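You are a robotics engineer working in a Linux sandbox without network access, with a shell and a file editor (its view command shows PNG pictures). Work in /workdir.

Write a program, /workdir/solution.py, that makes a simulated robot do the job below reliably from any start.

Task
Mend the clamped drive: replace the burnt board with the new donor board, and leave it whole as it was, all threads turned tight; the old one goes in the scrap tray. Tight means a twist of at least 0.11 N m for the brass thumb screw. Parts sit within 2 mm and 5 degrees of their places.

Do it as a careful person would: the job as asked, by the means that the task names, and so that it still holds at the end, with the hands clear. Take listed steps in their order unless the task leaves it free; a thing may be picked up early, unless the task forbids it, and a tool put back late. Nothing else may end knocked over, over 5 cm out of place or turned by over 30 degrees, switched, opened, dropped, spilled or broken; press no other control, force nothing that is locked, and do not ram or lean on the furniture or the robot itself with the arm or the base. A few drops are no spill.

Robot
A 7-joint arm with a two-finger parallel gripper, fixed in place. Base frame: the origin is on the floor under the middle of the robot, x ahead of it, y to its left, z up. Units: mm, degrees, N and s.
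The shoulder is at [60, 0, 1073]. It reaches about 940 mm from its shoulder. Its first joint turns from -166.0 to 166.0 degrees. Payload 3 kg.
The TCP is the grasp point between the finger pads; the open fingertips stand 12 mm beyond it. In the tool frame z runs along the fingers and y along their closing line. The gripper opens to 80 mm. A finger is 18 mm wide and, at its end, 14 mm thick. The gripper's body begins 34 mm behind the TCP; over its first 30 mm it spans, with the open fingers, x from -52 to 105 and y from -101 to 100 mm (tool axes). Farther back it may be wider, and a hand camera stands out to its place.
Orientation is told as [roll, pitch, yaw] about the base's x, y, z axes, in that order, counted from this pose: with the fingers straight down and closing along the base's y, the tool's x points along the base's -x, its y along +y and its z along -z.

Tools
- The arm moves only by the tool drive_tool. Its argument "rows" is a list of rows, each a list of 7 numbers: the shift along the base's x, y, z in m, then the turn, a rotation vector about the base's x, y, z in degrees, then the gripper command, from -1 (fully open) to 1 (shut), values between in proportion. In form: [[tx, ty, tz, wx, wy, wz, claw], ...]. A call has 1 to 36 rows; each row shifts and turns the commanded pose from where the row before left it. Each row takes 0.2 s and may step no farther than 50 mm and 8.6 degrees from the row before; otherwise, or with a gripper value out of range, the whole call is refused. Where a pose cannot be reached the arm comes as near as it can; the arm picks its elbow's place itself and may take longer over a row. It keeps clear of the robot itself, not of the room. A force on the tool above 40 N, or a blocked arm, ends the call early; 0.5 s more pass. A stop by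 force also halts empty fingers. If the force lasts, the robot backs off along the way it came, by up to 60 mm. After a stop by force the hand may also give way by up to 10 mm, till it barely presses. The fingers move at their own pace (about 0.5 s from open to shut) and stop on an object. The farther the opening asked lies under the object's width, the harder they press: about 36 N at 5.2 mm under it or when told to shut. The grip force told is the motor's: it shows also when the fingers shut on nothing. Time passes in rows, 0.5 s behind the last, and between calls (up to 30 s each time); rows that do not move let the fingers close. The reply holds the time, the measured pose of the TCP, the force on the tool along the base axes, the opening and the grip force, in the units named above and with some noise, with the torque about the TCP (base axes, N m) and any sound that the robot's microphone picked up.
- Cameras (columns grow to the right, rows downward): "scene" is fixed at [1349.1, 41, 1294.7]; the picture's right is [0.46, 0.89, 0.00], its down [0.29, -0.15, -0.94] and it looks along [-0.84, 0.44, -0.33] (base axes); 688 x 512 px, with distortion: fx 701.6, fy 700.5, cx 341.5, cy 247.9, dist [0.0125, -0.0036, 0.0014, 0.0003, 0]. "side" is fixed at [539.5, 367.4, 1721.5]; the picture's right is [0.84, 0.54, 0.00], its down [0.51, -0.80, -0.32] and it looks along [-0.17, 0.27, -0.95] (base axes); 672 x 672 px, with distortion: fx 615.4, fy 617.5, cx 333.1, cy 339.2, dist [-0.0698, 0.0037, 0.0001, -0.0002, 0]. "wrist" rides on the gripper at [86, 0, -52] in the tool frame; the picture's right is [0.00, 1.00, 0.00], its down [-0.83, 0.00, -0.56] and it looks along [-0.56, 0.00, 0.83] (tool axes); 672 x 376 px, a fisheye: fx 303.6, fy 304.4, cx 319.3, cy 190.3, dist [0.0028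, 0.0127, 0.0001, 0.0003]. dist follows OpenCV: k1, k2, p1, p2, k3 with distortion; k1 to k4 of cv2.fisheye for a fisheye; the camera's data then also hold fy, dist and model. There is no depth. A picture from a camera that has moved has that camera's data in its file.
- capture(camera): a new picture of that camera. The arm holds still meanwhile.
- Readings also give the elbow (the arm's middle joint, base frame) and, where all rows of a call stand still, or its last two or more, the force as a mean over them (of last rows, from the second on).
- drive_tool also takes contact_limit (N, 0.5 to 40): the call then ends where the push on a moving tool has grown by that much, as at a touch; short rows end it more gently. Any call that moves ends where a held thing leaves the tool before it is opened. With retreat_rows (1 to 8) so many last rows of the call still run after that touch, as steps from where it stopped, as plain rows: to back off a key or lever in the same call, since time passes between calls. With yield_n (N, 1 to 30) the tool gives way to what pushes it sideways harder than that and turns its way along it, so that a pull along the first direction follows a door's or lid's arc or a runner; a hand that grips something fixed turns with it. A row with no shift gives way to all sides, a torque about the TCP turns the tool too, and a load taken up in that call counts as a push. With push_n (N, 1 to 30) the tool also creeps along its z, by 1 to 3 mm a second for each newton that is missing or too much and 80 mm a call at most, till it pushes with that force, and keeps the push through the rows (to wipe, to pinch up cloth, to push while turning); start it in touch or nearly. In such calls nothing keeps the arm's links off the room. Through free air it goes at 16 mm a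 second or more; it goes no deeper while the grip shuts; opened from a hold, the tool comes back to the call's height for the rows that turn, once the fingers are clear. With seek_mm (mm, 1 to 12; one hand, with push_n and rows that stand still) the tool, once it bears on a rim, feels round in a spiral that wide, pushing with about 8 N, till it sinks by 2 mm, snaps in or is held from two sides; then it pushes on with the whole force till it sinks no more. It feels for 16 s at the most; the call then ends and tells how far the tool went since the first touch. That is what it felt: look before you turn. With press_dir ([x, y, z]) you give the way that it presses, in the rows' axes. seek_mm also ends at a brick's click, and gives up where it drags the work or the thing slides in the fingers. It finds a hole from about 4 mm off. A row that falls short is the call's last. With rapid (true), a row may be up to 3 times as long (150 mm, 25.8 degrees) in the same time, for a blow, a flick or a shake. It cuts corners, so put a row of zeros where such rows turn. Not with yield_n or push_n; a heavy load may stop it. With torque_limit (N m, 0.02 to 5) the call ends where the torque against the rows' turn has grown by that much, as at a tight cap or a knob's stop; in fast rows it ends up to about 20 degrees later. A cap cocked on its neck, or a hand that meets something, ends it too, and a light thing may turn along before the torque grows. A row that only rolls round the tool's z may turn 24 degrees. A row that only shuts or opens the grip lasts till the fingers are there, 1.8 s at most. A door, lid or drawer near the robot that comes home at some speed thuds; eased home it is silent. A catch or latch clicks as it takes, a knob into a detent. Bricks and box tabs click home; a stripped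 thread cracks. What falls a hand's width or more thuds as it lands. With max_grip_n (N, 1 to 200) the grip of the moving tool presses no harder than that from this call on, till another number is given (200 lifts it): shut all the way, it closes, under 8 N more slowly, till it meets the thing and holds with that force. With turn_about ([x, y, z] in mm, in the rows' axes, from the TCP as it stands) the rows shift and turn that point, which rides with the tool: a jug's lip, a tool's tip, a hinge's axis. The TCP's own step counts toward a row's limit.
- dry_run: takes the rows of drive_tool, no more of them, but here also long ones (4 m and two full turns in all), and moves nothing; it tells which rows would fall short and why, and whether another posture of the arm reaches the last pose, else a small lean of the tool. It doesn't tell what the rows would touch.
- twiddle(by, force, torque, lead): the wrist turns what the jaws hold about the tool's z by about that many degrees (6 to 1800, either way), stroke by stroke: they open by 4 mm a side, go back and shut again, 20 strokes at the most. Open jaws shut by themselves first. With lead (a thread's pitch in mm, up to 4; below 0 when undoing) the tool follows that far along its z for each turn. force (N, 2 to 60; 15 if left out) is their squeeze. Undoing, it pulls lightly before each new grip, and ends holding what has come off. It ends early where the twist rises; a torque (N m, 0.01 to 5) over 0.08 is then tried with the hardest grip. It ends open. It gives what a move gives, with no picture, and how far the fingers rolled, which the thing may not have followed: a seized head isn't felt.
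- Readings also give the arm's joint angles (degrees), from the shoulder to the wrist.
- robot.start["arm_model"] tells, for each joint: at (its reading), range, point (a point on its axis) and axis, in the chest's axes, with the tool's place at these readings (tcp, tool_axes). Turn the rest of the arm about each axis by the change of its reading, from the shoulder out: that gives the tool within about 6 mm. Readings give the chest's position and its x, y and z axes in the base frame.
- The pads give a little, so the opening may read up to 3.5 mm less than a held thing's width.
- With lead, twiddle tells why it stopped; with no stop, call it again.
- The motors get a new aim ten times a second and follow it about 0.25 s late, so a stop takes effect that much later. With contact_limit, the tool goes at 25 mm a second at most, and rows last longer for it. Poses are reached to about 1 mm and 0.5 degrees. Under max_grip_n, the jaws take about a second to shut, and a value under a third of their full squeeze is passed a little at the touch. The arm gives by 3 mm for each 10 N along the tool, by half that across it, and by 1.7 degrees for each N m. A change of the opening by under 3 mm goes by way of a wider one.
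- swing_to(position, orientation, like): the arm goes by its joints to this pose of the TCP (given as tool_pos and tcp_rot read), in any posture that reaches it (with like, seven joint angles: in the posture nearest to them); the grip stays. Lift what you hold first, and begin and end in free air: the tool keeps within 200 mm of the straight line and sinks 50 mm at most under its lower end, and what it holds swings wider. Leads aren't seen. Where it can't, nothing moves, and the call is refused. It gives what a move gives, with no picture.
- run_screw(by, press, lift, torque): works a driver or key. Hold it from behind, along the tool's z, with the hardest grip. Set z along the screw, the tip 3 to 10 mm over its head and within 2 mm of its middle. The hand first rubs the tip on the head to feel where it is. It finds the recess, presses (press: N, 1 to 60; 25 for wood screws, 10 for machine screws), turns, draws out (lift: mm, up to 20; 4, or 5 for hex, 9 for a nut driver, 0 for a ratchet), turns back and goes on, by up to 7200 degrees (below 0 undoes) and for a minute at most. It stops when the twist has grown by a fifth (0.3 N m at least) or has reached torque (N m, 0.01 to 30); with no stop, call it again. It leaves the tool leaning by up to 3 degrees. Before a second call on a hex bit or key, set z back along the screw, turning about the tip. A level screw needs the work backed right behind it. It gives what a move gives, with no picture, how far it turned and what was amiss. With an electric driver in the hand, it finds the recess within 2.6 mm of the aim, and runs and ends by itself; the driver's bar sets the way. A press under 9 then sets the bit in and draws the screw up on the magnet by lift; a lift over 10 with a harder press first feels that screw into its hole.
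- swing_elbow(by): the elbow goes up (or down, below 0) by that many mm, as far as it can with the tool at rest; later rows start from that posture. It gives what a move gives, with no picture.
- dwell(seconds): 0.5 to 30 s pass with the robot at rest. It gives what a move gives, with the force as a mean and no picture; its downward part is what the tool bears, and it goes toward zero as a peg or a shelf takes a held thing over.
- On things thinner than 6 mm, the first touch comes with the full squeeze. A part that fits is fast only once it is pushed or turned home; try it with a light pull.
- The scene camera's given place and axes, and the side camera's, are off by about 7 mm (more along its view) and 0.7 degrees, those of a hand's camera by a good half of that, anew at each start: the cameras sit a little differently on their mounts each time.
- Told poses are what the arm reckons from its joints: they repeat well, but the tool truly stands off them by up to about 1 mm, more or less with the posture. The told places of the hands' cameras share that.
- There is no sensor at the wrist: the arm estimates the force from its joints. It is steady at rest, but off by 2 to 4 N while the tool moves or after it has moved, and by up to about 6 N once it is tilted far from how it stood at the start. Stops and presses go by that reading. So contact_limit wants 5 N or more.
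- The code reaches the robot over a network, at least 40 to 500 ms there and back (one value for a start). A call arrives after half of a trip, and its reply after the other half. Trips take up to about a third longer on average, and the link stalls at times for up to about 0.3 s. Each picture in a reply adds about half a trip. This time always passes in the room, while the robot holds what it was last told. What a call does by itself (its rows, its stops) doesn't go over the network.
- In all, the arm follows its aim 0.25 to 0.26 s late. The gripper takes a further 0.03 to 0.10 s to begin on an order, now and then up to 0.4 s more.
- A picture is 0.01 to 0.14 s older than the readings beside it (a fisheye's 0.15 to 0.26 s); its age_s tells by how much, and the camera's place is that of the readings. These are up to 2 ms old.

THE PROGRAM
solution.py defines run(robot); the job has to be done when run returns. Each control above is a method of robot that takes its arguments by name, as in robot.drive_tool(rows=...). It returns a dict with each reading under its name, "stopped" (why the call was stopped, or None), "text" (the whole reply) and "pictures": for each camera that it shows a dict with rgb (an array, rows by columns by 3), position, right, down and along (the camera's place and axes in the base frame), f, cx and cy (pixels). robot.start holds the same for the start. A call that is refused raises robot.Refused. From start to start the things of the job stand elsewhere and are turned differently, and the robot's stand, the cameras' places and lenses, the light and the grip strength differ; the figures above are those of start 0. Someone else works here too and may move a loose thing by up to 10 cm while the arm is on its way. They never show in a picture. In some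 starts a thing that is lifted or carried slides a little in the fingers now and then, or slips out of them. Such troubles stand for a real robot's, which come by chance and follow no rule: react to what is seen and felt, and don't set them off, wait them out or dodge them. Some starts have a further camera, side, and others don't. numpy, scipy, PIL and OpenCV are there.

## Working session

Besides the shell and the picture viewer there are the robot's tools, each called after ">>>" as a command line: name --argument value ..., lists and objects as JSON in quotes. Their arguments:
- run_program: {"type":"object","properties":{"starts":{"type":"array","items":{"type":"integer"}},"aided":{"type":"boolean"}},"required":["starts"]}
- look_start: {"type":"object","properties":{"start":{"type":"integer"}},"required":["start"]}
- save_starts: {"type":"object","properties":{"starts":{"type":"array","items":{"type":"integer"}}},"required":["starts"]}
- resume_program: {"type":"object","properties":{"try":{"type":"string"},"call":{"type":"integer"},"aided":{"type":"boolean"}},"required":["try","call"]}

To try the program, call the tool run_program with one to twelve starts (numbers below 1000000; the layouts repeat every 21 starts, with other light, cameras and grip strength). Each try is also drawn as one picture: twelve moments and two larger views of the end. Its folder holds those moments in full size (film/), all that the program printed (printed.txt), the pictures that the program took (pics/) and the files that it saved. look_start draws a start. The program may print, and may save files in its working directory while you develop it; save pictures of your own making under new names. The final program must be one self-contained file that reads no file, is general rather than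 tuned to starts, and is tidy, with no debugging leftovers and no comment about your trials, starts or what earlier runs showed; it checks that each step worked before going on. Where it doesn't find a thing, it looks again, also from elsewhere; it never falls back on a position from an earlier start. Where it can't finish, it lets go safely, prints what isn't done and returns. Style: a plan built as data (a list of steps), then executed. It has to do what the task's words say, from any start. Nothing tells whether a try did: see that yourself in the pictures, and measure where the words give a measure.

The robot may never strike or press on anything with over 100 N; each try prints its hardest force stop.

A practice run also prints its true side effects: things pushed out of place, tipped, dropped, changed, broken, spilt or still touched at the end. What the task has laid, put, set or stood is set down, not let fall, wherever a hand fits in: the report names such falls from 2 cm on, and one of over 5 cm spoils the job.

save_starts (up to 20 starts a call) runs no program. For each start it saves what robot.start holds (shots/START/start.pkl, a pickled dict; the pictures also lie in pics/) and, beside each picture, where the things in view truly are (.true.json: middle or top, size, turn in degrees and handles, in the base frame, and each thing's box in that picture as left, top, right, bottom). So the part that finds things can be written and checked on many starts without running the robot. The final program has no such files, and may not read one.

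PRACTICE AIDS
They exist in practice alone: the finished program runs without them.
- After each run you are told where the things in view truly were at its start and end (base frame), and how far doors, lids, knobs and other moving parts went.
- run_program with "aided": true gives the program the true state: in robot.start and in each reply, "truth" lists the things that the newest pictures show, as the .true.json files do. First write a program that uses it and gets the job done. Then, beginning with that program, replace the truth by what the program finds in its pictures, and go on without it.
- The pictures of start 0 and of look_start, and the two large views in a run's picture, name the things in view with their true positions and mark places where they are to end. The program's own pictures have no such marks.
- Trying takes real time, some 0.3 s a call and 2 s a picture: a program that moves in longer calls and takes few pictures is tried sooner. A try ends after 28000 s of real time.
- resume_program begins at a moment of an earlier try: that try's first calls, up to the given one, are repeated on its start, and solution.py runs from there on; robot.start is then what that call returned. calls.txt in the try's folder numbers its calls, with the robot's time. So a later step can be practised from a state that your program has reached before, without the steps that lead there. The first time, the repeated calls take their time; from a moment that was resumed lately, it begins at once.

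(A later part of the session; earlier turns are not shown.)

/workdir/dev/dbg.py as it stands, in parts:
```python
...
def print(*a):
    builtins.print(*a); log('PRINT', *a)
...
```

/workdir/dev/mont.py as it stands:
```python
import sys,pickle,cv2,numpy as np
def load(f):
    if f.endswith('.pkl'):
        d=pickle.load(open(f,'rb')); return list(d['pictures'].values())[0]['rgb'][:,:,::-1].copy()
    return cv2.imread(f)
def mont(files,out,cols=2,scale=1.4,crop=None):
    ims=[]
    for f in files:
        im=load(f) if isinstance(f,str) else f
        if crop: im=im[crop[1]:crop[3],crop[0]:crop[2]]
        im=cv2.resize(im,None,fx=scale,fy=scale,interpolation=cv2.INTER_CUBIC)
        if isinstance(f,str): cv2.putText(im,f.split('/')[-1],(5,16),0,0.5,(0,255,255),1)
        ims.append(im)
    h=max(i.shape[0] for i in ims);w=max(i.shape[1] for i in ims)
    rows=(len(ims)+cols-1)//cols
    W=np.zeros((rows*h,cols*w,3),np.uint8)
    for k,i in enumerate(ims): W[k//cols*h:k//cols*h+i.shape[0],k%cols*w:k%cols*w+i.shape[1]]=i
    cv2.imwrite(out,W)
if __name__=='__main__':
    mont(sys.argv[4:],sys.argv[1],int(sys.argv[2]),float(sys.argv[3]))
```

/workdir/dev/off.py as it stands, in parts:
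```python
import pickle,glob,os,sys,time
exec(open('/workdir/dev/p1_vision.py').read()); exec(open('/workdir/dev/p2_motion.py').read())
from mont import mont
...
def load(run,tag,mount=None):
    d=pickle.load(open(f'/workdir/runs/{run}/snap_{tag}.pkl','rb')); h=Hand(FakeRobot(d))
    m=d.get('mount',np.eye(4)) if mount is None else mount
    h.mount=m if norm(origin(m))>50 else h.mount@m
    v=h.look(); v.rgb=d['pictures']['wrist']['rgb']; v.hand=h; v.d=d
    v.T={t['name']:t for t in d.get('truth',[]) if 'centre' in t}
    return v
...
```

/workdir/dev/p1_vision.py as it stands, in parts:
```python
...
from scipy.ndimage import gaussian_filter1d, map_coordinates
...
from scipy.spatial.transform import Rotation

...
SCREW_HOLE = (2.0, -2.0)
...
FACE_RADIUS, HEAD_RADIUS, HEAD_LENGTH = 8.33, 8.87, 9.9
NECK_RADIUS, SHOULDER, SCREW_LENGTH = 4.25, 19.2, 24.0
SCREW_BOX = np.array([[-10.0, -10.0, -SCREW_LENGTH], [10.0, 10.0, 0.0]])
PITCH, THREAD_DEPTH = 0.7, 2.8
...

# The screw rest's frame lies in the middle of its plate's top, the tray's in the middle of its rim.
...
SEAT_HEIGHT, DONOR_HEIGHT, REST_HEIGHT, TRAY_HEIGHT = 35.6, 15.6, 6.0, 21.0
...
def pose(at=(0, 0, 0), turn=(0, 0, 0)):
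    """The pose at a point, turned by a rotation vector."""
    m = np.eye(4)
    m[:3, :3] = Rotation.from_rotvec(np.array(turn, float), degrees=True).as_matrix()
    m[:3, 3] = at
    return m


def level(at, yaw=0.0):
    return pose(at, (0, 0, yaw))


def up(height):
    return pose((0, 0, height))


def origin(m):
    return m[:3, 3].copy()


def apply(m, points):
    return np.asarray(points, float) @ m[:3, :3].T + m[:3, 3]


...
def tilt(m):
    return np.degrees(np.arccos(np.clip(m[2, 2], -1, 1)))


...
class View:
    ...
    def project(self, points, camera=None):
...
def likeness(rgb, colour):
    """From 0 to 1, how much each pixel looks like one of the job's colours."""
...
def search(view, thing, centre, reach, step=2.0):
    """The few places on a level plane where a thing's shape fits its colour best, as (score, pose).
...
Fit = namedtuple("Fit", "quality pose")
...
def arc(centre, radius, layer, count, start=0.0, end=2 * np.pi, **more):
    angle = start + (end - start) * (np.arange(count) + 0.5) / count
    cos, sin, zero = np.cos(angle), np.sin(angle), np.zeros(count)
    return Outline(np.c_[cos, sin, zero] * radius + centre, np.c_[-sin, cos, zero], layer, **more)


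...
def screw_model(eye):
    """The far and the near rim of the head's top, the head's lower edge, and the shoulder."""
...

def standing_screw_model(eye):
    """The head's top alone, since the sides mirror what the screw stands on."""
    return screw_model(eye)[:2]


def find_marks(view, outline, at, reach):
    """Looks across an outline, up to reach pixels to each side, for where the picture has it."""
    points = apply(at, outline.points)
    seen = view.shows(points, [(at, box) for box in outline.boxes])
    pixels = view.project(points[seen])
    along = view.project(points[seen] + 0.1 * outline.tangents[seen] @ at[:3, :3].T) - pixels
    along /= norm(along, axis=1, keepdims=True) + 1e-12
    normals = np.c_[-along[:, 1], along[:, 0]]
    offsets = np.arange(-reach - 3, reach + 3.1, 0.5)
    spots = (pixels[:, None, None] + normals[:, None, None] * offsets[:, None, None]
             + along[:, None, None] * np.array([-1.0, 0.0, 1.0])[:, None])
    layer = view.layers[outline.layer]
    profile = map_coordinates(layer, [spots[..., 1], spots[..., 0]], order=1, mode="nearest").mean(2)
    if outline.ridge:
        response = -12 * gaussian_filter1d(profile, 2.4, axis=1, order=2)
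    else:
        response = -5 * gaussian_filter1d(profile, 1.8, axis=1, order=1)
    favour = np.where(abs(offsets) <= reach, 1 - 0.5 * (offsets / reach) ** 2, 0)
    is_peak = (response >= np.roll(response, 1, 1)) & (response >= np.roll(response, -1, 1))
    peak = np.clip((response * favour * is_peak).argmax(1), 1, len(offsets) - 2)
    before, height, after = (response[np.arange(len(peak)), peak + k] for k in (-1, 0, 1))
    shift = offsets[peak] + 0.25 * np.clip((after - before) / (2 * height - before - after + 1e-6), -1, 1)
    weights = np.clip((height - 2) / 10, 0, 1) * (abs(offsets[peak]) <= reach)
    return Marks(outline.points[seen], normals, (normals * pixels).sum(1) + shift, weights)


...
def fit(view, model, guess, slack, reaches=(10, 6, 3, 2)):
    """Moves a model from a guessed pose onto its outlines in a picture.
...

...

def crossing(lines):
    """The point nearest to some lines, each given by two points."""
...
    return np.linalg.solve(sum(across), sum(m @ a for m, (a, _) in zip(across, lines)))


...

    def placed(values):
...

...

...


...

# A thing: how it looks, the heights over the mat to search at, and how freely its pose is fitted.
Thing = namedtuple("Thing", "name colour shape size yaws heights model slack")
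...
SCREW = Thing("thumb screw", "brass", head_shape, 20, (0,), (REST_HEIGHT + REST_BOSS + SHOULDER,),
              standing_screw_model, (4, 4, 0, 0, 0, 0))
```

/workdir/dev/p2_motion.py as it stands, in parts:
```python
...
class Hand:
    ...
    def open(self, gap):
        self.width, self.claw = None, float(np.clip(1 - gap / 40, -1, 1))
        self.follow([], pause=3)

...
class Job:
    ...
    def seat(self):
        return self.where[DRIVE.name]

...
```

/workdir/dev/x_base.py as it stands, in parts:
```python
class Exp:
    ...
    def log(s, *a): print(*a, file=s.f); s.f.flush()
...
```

View /workdir/pics/m.png

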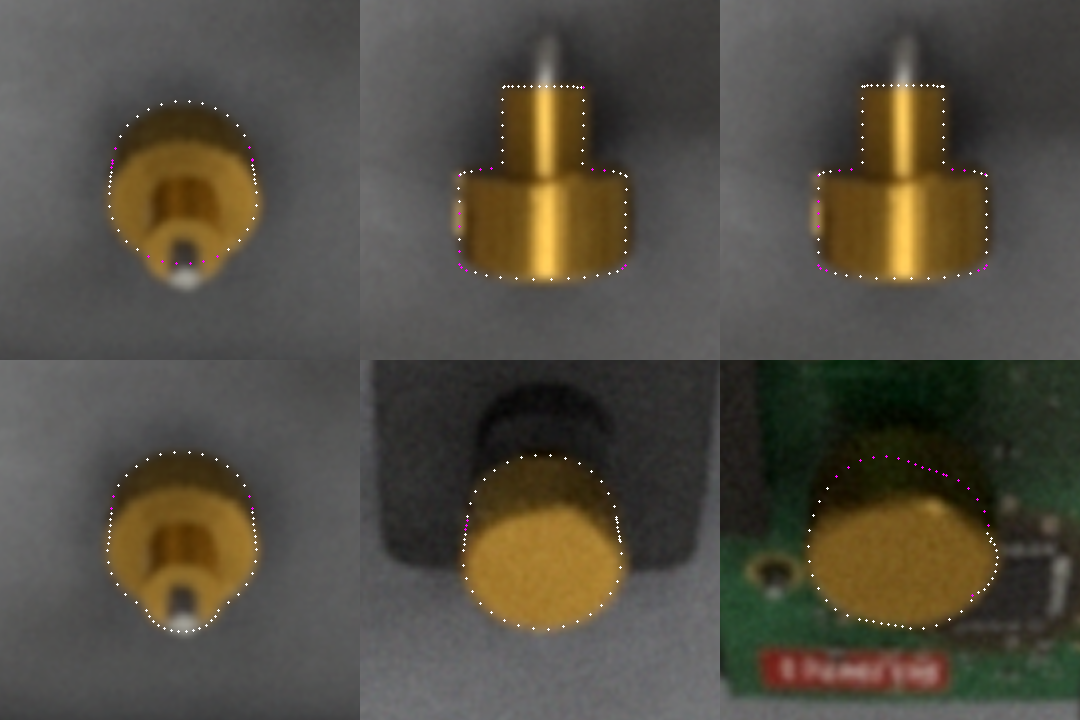

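```bash
cd /workdir/dev; cp bak1_p1.py p1_vision.py; python - <<'E'
s=open('p1_vision.py').read()
s=s.replace("from scipy.spatial.transform import Rotation","from scipy.optimize import minimize\nfrom scipy.spatial.transform import Rotation")
old=s[s.index('def standing_screw_model'):s.index('def find_marks')]
new='''def standing_screw_model(eye):
    """The head's top alone, since the sides mirror what the screw stands on."""
    return screw_model(eye)[:2]


'''
s=s.replace(old,new)
new='''# ---------------------------------------------------------------- a fallen screw, by its brass

def crossing(lines):
    """The point nearest to some lines, each given by two points."""
    across = [np.eye(3) - np.outer(b - a, b - a) / norm(b - a) ** 2 for a, b in lines]
    return np.linalg.solve(sum(across), sum(m @ a for m, (a, _) in zip(across, lines)))


def fit_fallen_screw(views, centre):
    """The screw's pose near a point that covers the brass in the pictures best; it lies or is upside down."""
    cylinders = [np.vstack([arc((0, 0, z), radius, None, 24).points for z in ends]) for radius, ends in
                 ((HEAD_RADIUS, (-0.3, -HEAD_LENGTH)), (NECK_RADIUS, (-HEAD_LENGTH, -SHOULDER)))]
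    patches = []
    for view in views:
        middle, size = view.project(centre), int(44 * view.focal[0] / norm(centre - origin(view.camera)))
        rgb = cv2.getRectSubPix(view.layers["rgb"], (size, size), tuple(middle))
        patches.append((view, middle - (size - 1) / 2, likeness(cv2.GaussianBlur(rgb, (0, 0), 0.8), "brass")))

    def placed(values):
        return level(centre + values[:3], values[3]) @ pose(turn=(0, values[4], 0)) @ up(6.5)

    def mismatch(values):
        both = either = 0.0
        for view, corner, brass in patches:
            drawn = np.zeros(np.multiply(brass.shape, 4), np.uint8)
            for points in cylinders:
                pixels = 4 * (view.project(apply(placed(values), points)) - corner) + 1.5
                cv2.fillConvexPoly(drawn, cv2.convexHull(np.int32(8 * pixels)), 255, shift=3)
            drawn = cv2.resize(drawn, brass.shape, interpolation=cv2.INTER_AREA) / 255
            both, either = both + np.minimum(drawn, brass).sum(), either + np.maximum(drawn, brass).sum()
        return 1 - both / either

    lying = sorted((np.array([0, 0, 0, yaw, LYING_TILT]) for yaw in range(0, 360, 20)), key=mismatch)
    results = [minimize(mismatch, guess, method="Nelder-Mead", options={
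        "initial_simplex": guess + np.vstack([np.zeros(5), np.diag([2, 2, 2, 15, 10])]), "xatol": 0.2, "maxfev": 250})
        for guess in lying[:3] + [np.array([0, 0, 0, 0, 180])]]
    best = min(results, key=lambda result: result.fun)
    return Fit(1 - best.fun, placed(best.x))


# ---------------------------------------------------------------- the things of the job

# A thing: how it looks'''
s=s.replace("# A thing: how it looks",new)
s=s.replace("PITCH, THREAD_DEPTH = 0.7, 2.8\n","PITCH, THREAD_DEPTH = 0.7, 2.8\nLYING_TILT = 64.0      # of its axis, when it lies on its head's rim and its tip\n")
open('p1_vision.py','w').write(s)
E
cat > t20.py <<'E'
exec(open('/workdir/dev/off.py').read())
mount=pickle.load(open('/workdir/runs/015_start14/snap_041.pkl','rb'))['mount']
ims=[]
for group in [[('015_start14','043'),('020_start14','002')],[('020_start14','010'),('020_start14','009')],[('020_start14','010')],[('015_start14','043')],[('015_start0','094'),('015_start0','096')],[('015_start15','020')]]:
    vs=[load(r,t,mount if r.startswith('020') else None) for r,t in group]
    t=vs[0].T['brass thumb screw']; c=np.array(t['centre'],float)
    hits=[search(v,SCREW,c,30,step=1.0) for v in vs]
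    print(group,t['centre'],t['tilt'],[(round(float(h[0][0]),2),origin(h[0][1])) for h in hits if h])
    c=origin(hits[0][0][1])
    t0=time.time()
    f=fit_fallen_screw(vs,c); print('  q%.2f'%f.quality,apply(f.pose,(0,0,-12)),tilt(f.pose),np.degrees(np.arctan2(f.pose[1,2],f.pose[0,2])),'%.1fs'%(time.time()-t0))
E
python t20.py
cat > t21.py <<'E'
exec(open('/workdir/dev/off.py').read())
import re
for run in sorted(os.path.basename(r) for r in glob.glob('/workdir/runs/015_*')):
    L=open(f'/workdir/runs/{run}/log.txt').read().split('\n')
    m=[l for l in L if 'MOUNT' in l][0]; g=re.search(r'seat \[(.*)\] y(\S+)',m); seat=level(np.array(g[1].split(),float),float(g[2]))
    out=[]
    for i,l in enumerate(L):
        if 'LOOK look<screw_height' in l:
            v=load(run,'%03d'%int(l.split()[0])); d=fit(v,drive_model,seat,(1,1,0,0,0,.1),(4,2)).pose
            at=level(apply(d,(*SCREW_HOLE,SHOULDER)),90)
            f=fit(v,standing_screw_model,up(1.5)@at,(0.1,0.3,3,0,0,0)); out.append('q%.2f %.2f (%s)'%(f.quality,f.pose[2,3]-at[2,3],L[i+2].split()[1][:5]))
    for i,l in enumerate(L):
        if 'SEES thumb screw' in l and 'LOOK' in L[i-1]:
            v=load(run,'%03d'%int(L[i-1].split()[0])); t=v.T.get('brass thumb screw')
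            if not t: continue
            f=fit(v,standing_screw_model,level((*t['centre'][:2],seat[2,3]-SEAT_HEIGHT+33.2)),SCREW.slack); out.append('R q%.2f %s'%(f.quality,(origin(f.pose)-t['centre'])[:2]))
    print(run,out)
E
python t21.py
```

```text
[('015_start14', '043'), ('020_start14', '002')] [337.0, 578.0, 764.0] 180 [(0.96, array([337., 574., 764.])), (0.89, array([337., 573., 764.]))]
  q0.90 [336.53 578.33 762.84] 174.77976164154623 78.89548724602501 0.3s
[('020_start14', '010'), ('020_start14', '009')] [336.0, 552.0, 759.0] 64 [(0.87, array([336., 561., 759.])), (0.47, array([337., 552., 759.]))]
  q0.72 [333.98 564.17 750.79] 128.1004965483656 62.301734387354266 0.2s
[('020_start14', '010')] [336.0, 552.0, 759.0] 64 [(0.87, array([336., 561., 759.]))]
  q0.93 [336.18 555.24 755.12] 64.3636848469858 89.6732435412232 0.1s
[('015_start14', '043')] [337.0, 578.0, 764.0] 180 [(0.96, array([337., 574., 764.]))]
  q0.91 [335.89 577.94 763.14] 167.26624618720865 60.35117665476104 0.1s
[('015_start0', '094'), ('015_start0', '096')] [331.0, 490.0, 773.0] 0 [(0.85, array([330., 497., 773.])), (0.72, array([330., 501., 773.]))]
  q0.92 [330.16 486.73 785.46] 157.5958278270744 91.66425749932914 0.3s
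[('015_start15', '020')] [447.0, 583.0, 795.0] 0 [(0.71, array([447., 595., 795.]))]
  q0.80 [450.44 591.57 795.38] 54.16367224919228 -129.30945851252466 0.1s
015_start0 ['q0.56 0.02 (-0.05)', 'q0.19 2.31 (None)', 'q0.56 -0.15 (-0.17)', 'R q0.69 [-0.98 -0.47]', 'R q0.75 [-1.2  -0.24]', 'R q0.75 [-1.03 -0.47]']
015_start10 ['q0.75 -0.49 (-0.49)', 'R q0.75 [-0.87 -0.04]']
015_start12 ['q0.75 -0.17 (-0.18)', 'q0.21 0.99 (None)', 'q0.62 2.37 (2.351)', 'q0.69 -0.12 (-0.13)', 'R q0.69 [ 0.01 -0.44]', 'R q0.88 [-0.29 -0.44]', 'R q0.69 [ 0.13 -0.22]']
015_start14 ['q0.62 -0.28 (-0.33)', 'q0.12 0.92 (None)', 'q0.12 2.90 (None)', 'q0.06 4.18 (None)', 'q0.12 0.83 (None)', 'q0.12 0.66 (None)', 'R q0.00 [0. 0.]', 'R q0.00 [0. 0.]', 'R q1.00 [ 1.18 -0.82]', 'R q0.00 [-0.36 -0.44]', 'R q0.00 [1.27 0.71]', 'R q0.00 [-0.19 -3.98]', 'R q1.00 [-3.62 -5.14]', 'R q0.92 [  0.13 -12.76]', 'R q0.00 [ 1.25 -5.32]', 'R q0.83 [ 9.23 -9.31]', 'R q1.00 [ 6.22 -0.72]', 'R q0.00 [-1.13 -0.73]', 'R q0.00 [-0.84  0.44]', 'R q0.00 [0. 0.]', 'R q0.00 [0. 0.]', 'R q0.00 [-7.28 -0.41]', 'R q1.00 [-3.4  -5.05]', 'R q0.12 [ 2.95 -4.68]', 'R q0.00 [ 1.12 -4.23]', 'R q0.83 [ 9.33 -9.21]', 'R q1.00 [ 6.4  -0.88]', 'R q0.00 [0. 0.]', 'R q0.00 [0. 0.]', 'R q0.00 [-8.41 -0.7 ]', 'R q1.00 [-3.25 -4.84]', 'R q0.88 [  0.04 -12.81]', 'R q0.00 [ 0.29 -0.29]', 'R q0.83 [ 9.39 -8.98]', 'R q1.00 [ 6.35 -0.4 ]', 'R q0.00 [0. 0.]', 'R q0.00 [0. 0.]', 'R q0.00 [-6.66  0.79]', 'R q1.00 [-3.42 -5.06]', 'R q0.88 [  0.17 -13.16]', 'R q0.00 [ 0.96 -3.94]', 'R q0.83 [ 9.33 -8.86]', 'R q0.00 [0. 0.]', 'R q0.00 [0. 0.]', 'R q0.00 [-5.94  0.06]', 'R q1.00 [-3.61 -5.15]', 'R q0.83 [ -0.01 -13.01]', 'R q0.00 [ 0.79 -6.15]', 'R q0.83 [ 9.43 -9.  ]', 'R q1.00 [ 6.29 -0.54]', 'R q0.00 [0. 0.]', 'R q0.00 [0. 0.]', 'R q0.00 [-8.21 -0.54]', 'R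 q1.00 [-3.37 -5.25]', 'R q0.08 [-3.08 -4.43]', 'R q0.00 [-6.05 -2.32]', 'R q0.83 [ 8.82 -9.14]', 'R q1.00 [ 6.31 -0.55]']
015_start15 ['q0.31 -0.06 (None)', 'q0.38 -0.08 (-0.12)', 'q0.17 2.61 (None)', 'q0.69 -0.20 (-0.22)', 'R q0.21 [-1.55  7.51]', 'R q0.00 [ 0.11 -1.46]', 'R q0.81 [ 0.27 -0.16]', 'R q0.94 [ 0.06 -0.31]', 'R q0.88 [ 0.23 -0.41]']
015_start16 ['q0.69 -0.42 (-0.41)', 'q0.25 2.04 (None)', 'q0.75 -0.43 (-0.43)', 'R q0.88 [ 0.5  -0.66]', 'R q0.81 [ 0.65 -0.23]', 'R q0.88 [ 0.36 -0.65]']
015_start17 ['q0.69 -0.34 (-0.37)', 'q0.12 2.47 (None)', 'q0.56 -0.31 (-0.34)', 'R q0.81 [-0.35 -0.39]', 'R q0.75 [-0.4  -0.49]', 'R q0.81 [-0.46 -0.62]']
015_start18 ['q0.50 -0.24 (-0.29)', 'q0.19 0.97 (None)', 'q0.69 -0.19 (-0.23)', 'R q0.88 [-0.39  0.57]', 'R q0.75 [0.09 0.81]', 'R q0.75 [-0.2  -0.03]']
015_start19 ['q0.62 -0.00 (0.022)', 'q0.21 2.86 (None)', 'q0.69 2.74 (2.738)', 'q0.69 0.07 (0.063)', 'R q0.75 [1.47 0.16]', 'R q0.88 [1.28 0.75]', 'R q0.75 [1.27 0.18]']
015_start3 ['q0.38 -0.25 (-0.30)', 'q0.12 0.27 (None)', 'q0.75 2.32 (2.278)', 'q0.62 -0.49 (-0.51)', 'R q0.81 [-0.07 -0.66]', 'R q0.75 [-0.1  -0.74]', 'R q0.69 [-0.24 -1.03]']
015_start7 ['q0.62 -0.03 (-0.06)', 'q0.29 1.98 (None)', 'q0.69 -0.11 (-0.15)', 'R q0.75 [-0.14  0.45]', 'R q0.81 [-0.41  0.25]', 'R q0.69 [-0.02  0.17]']
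015_start8 ['q0.62 -0.26 (-0.29)', 'q0.06 5.17 (None)', 'q0.56 -0.27 (-0.30)', 'R q0.81 [ 0.5  -0.52]', 'R q0.69 [-0.18 -1.28]', 'R q0.81 [ 0.33 -0.87]']
```

```bash
cd /workdir/dev; cat > t21.py <<'E'
exec(open('/workdir/dev/off.py').read())
import re
M={'one':lambda eye:[arc((0,0,0),FACE_RADIUS,'brass',40)],
   'far':lambda eye:screw_model(eye)[:1]}
for run in sorted(os.path.basename(r) for r in glob.glob('/workdir/runs/015_*')):
    L=open(f'/workdir/runs/{run}/log.txt').read().split('\n')
    m=[l for l in L if 'MOUNT' in l][0]; g=re.search(r'seat \[(.*)\] y(\S+)',m); seat=level(np.array(g[1].split(),float),float(g[2]))
    out=[]
    for i,l in enumerate(L):
        if 'LOOK look<screw_height' in l:
            v=load(run,'%03d'%int(l.split()[0])); d=fit(v,drive_model,seat,(1,1,0,0,0,.1),(4,2)).pose
            at=level(apply(d,(*SCREW_HOLE,SHOULDER)),90)
            fs=[fit(v,m,up(1.5)@at,(0.1,0.3,3,0,0,0)) for m in M.values()]; out.append(' '.join('q%.2f %.2f'%(f.quality,f.pose[2,3]-at[2,3]) for f in fs)+' (%s)'%L[i+2].split()[1][:5])
    for i,l in enumerate(L):
        if 'SEES thumb screw' in l and 'LOOK' in L[i-1]:
            v=load(run,'%03d'%int(L[i-1].split()[0])); t=v.T.get('brass thumb screw')
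            if not t or t['centre'][2]!=773: continue
            fs=[fit(v,m,level((*t['centre'][:2],seat[2,3]-SEAT_HEIGHT+33.2)),SCREW.slack) for m in M.values()]; out.append('R'+' '.join('q%.2f %s'%(f.quality,np.round((origin(f.pose)-t['centre'])[:2],1)) for f in fs[:1]))
    print(run,' | '.join(out))
E
python t21.py
```

```text
015_start0 q0.60 0.02 q0.96 0.09 (-0.05) | q0.28 2.37 q0.21 -0.05 (None) | q0.65 -0.18 q1.00 -0.09 (-0.17) | Rq0.82 [-1.  -0.6] | Rq0.78 [-1.3 -0.4] | Rq0.72 [-1.1 -0.6]
015_start10 q0.68 -0.54 q1.00 -0.48 (-0.49) | Rq0.75 [-0.9 -0.2]
015_start12 q0.68 -0.33 q0.96 -0.17 (-0.18) | q0.23 0.99 q0.21 0.96 (None) | q0.70 2.33 q0.96 2.41 (2.351) | q0.65 -0.36 q0.96 -0.12 (-0.13) | Rq0.65 [-0.  -0.5] | Rq0.72 [-0.4 -0.6] | Rq0.72 [ 0.  -0.3]
015_start14 q0.72 -0.30 q1.00 -0.23 (-0.33) | q0.07 0.99 q0.12 1.05 (None) | q0.10 0.68 q0.38 4.19 (None) | q0.10 2.59 q0.25 4.24 (None) | q0.10 3.03 q0.12 0.89 (None) | q0.07 0.65 q0.12 0.78 (None)
015_start15 q0.55 -0.08 q1.00 -0.01 (None) | q0.65 -0.08 q1.00 -0.03 (-0.12) | q0.20 2.29 q0.17 0.21 (None) | q0.55 -0.17 q1.00 -0.13 (-0.22) | Rq0.78 [ 0.2 -0.2] | Rq0.82 [ 0.1 -0.4] | Rq0.72 [ 0.3 -0.5]
015_start16 q0.62 -0.47 q0.96 -0.40 (-0.41) | q0.15 1.31 q0.21 0.65 (None) | q0.70 -0.47 q1.00 -0.39 (-0.43) | Rq0.82 [ 0.4 -0.8] | Rq0.75 [ 0.5 -0.3] | Rq0.75 [ 0.3 -0.7]
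015_start17 q0.57 -0.37 q0.96 -0.29 (-0.37) | q0.17 2.58 q0.17 0.63 (None) | q0.62 -0.33 q1.00 -0.27 (-0.34) | Rq0.78 [-0.5 -0.5] | Rq0.72 [-0.5 -0.6] | Rq0.68 [-0.5 -0.7]
015_start18 q0.60 -0.31 q0.96 -0.24 (-0.29) | q0.17 0.94 q0.29 0.87 (None) | q0.70 -0.24 q1.00 -0.16 (-0.23) | Rq0.78 [-0.4  0.5] | Rq0.72 [-0.   0.7] | Rq0.75 [-0.3 -0.1]
015_start19 q0.68 -0.04 q1.00 0.06 (0.022) | q0.23 2.86 q0.21 2.85 (None) | q0.62 2.63 q0.92 2.73 (2.738) | q0.57 -0.02 q1.00 0.12 (0.063) | Rq0.80 [1.4 0.1] | Rq0.75 [1.3 0.7] | Rq0.75 [1.2 0.1]
015_start3 q0.62 -0.29 q0.96 -0.22 (-0.30) | q0.20 2.20 q0.17 0.25 (None) | q0.68 2.23 q0.96 2.31 (2.278) | q0.60 -0.54 q0.96 -0.46 (-0.51) | Rq0.78 [-0.1 -0.8] | Rq0.75 [-0.2 -0.9] | Rq0.68 [-0.3 -1.2]
015_start7 q0.62 -0.05 q1.00 -0.00 (-0.06) | q0.20 2.06 q0.29 1.81 (None) | q0.65 -0.13 q1.00 -0.10 (-0.15) | Rq0.70 [-0.3  0.3] | Rq0.78 [-0.6  0. ] | Rq0.72 [-0.   0.1]
015_start8 q0.62 -0.34 q0.92 -0.27 (-0.29) | q0.38 5.24 q0.58 5.15 (None) | q0.62 -0.32 q1.00 -0.25 (-0.30) | Rq0.75 [ 0.4 -0.6] | Rq0.75 [-0.2 -1.4] | Rq0.72 [ 0.3 -1. ]
```

```bash
cd /workdir/dev; cat > t22.py <<'E'
exec(open('/workdir/dev/off.py').read())
seat=level((394.82,634.77,787.4),-0.1)
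ims=[]
for tag in ('010','006','008','004'):
    v=load('015_start0',tag)
    im=cv2.resize(np.clip(v.layers['rgb'][:,:,::-1]*1.3,0,255).astype(np.uint8),None,fx=2,fy=2,interpolation=cv2.INTER_CUBIC)
    for y in (-50.8,50.8):
        for z in (-5.6,-30):
            for x in np.arange(-120,31,10):
                p=v.project(apply(seat,(x,y,z))); cv2.circle(im,tuple(np.round((p+0.5)*2-0.5).astype(int)),1,(0,255,255),-1)
    ims.append(im[:, 200:1100] if tag!='004' else im[:,200:1100])
mont(ims[:3],'/workdir/pics/m.png',2,0.8)
E
python t22.py
```

```text
(no output)
```

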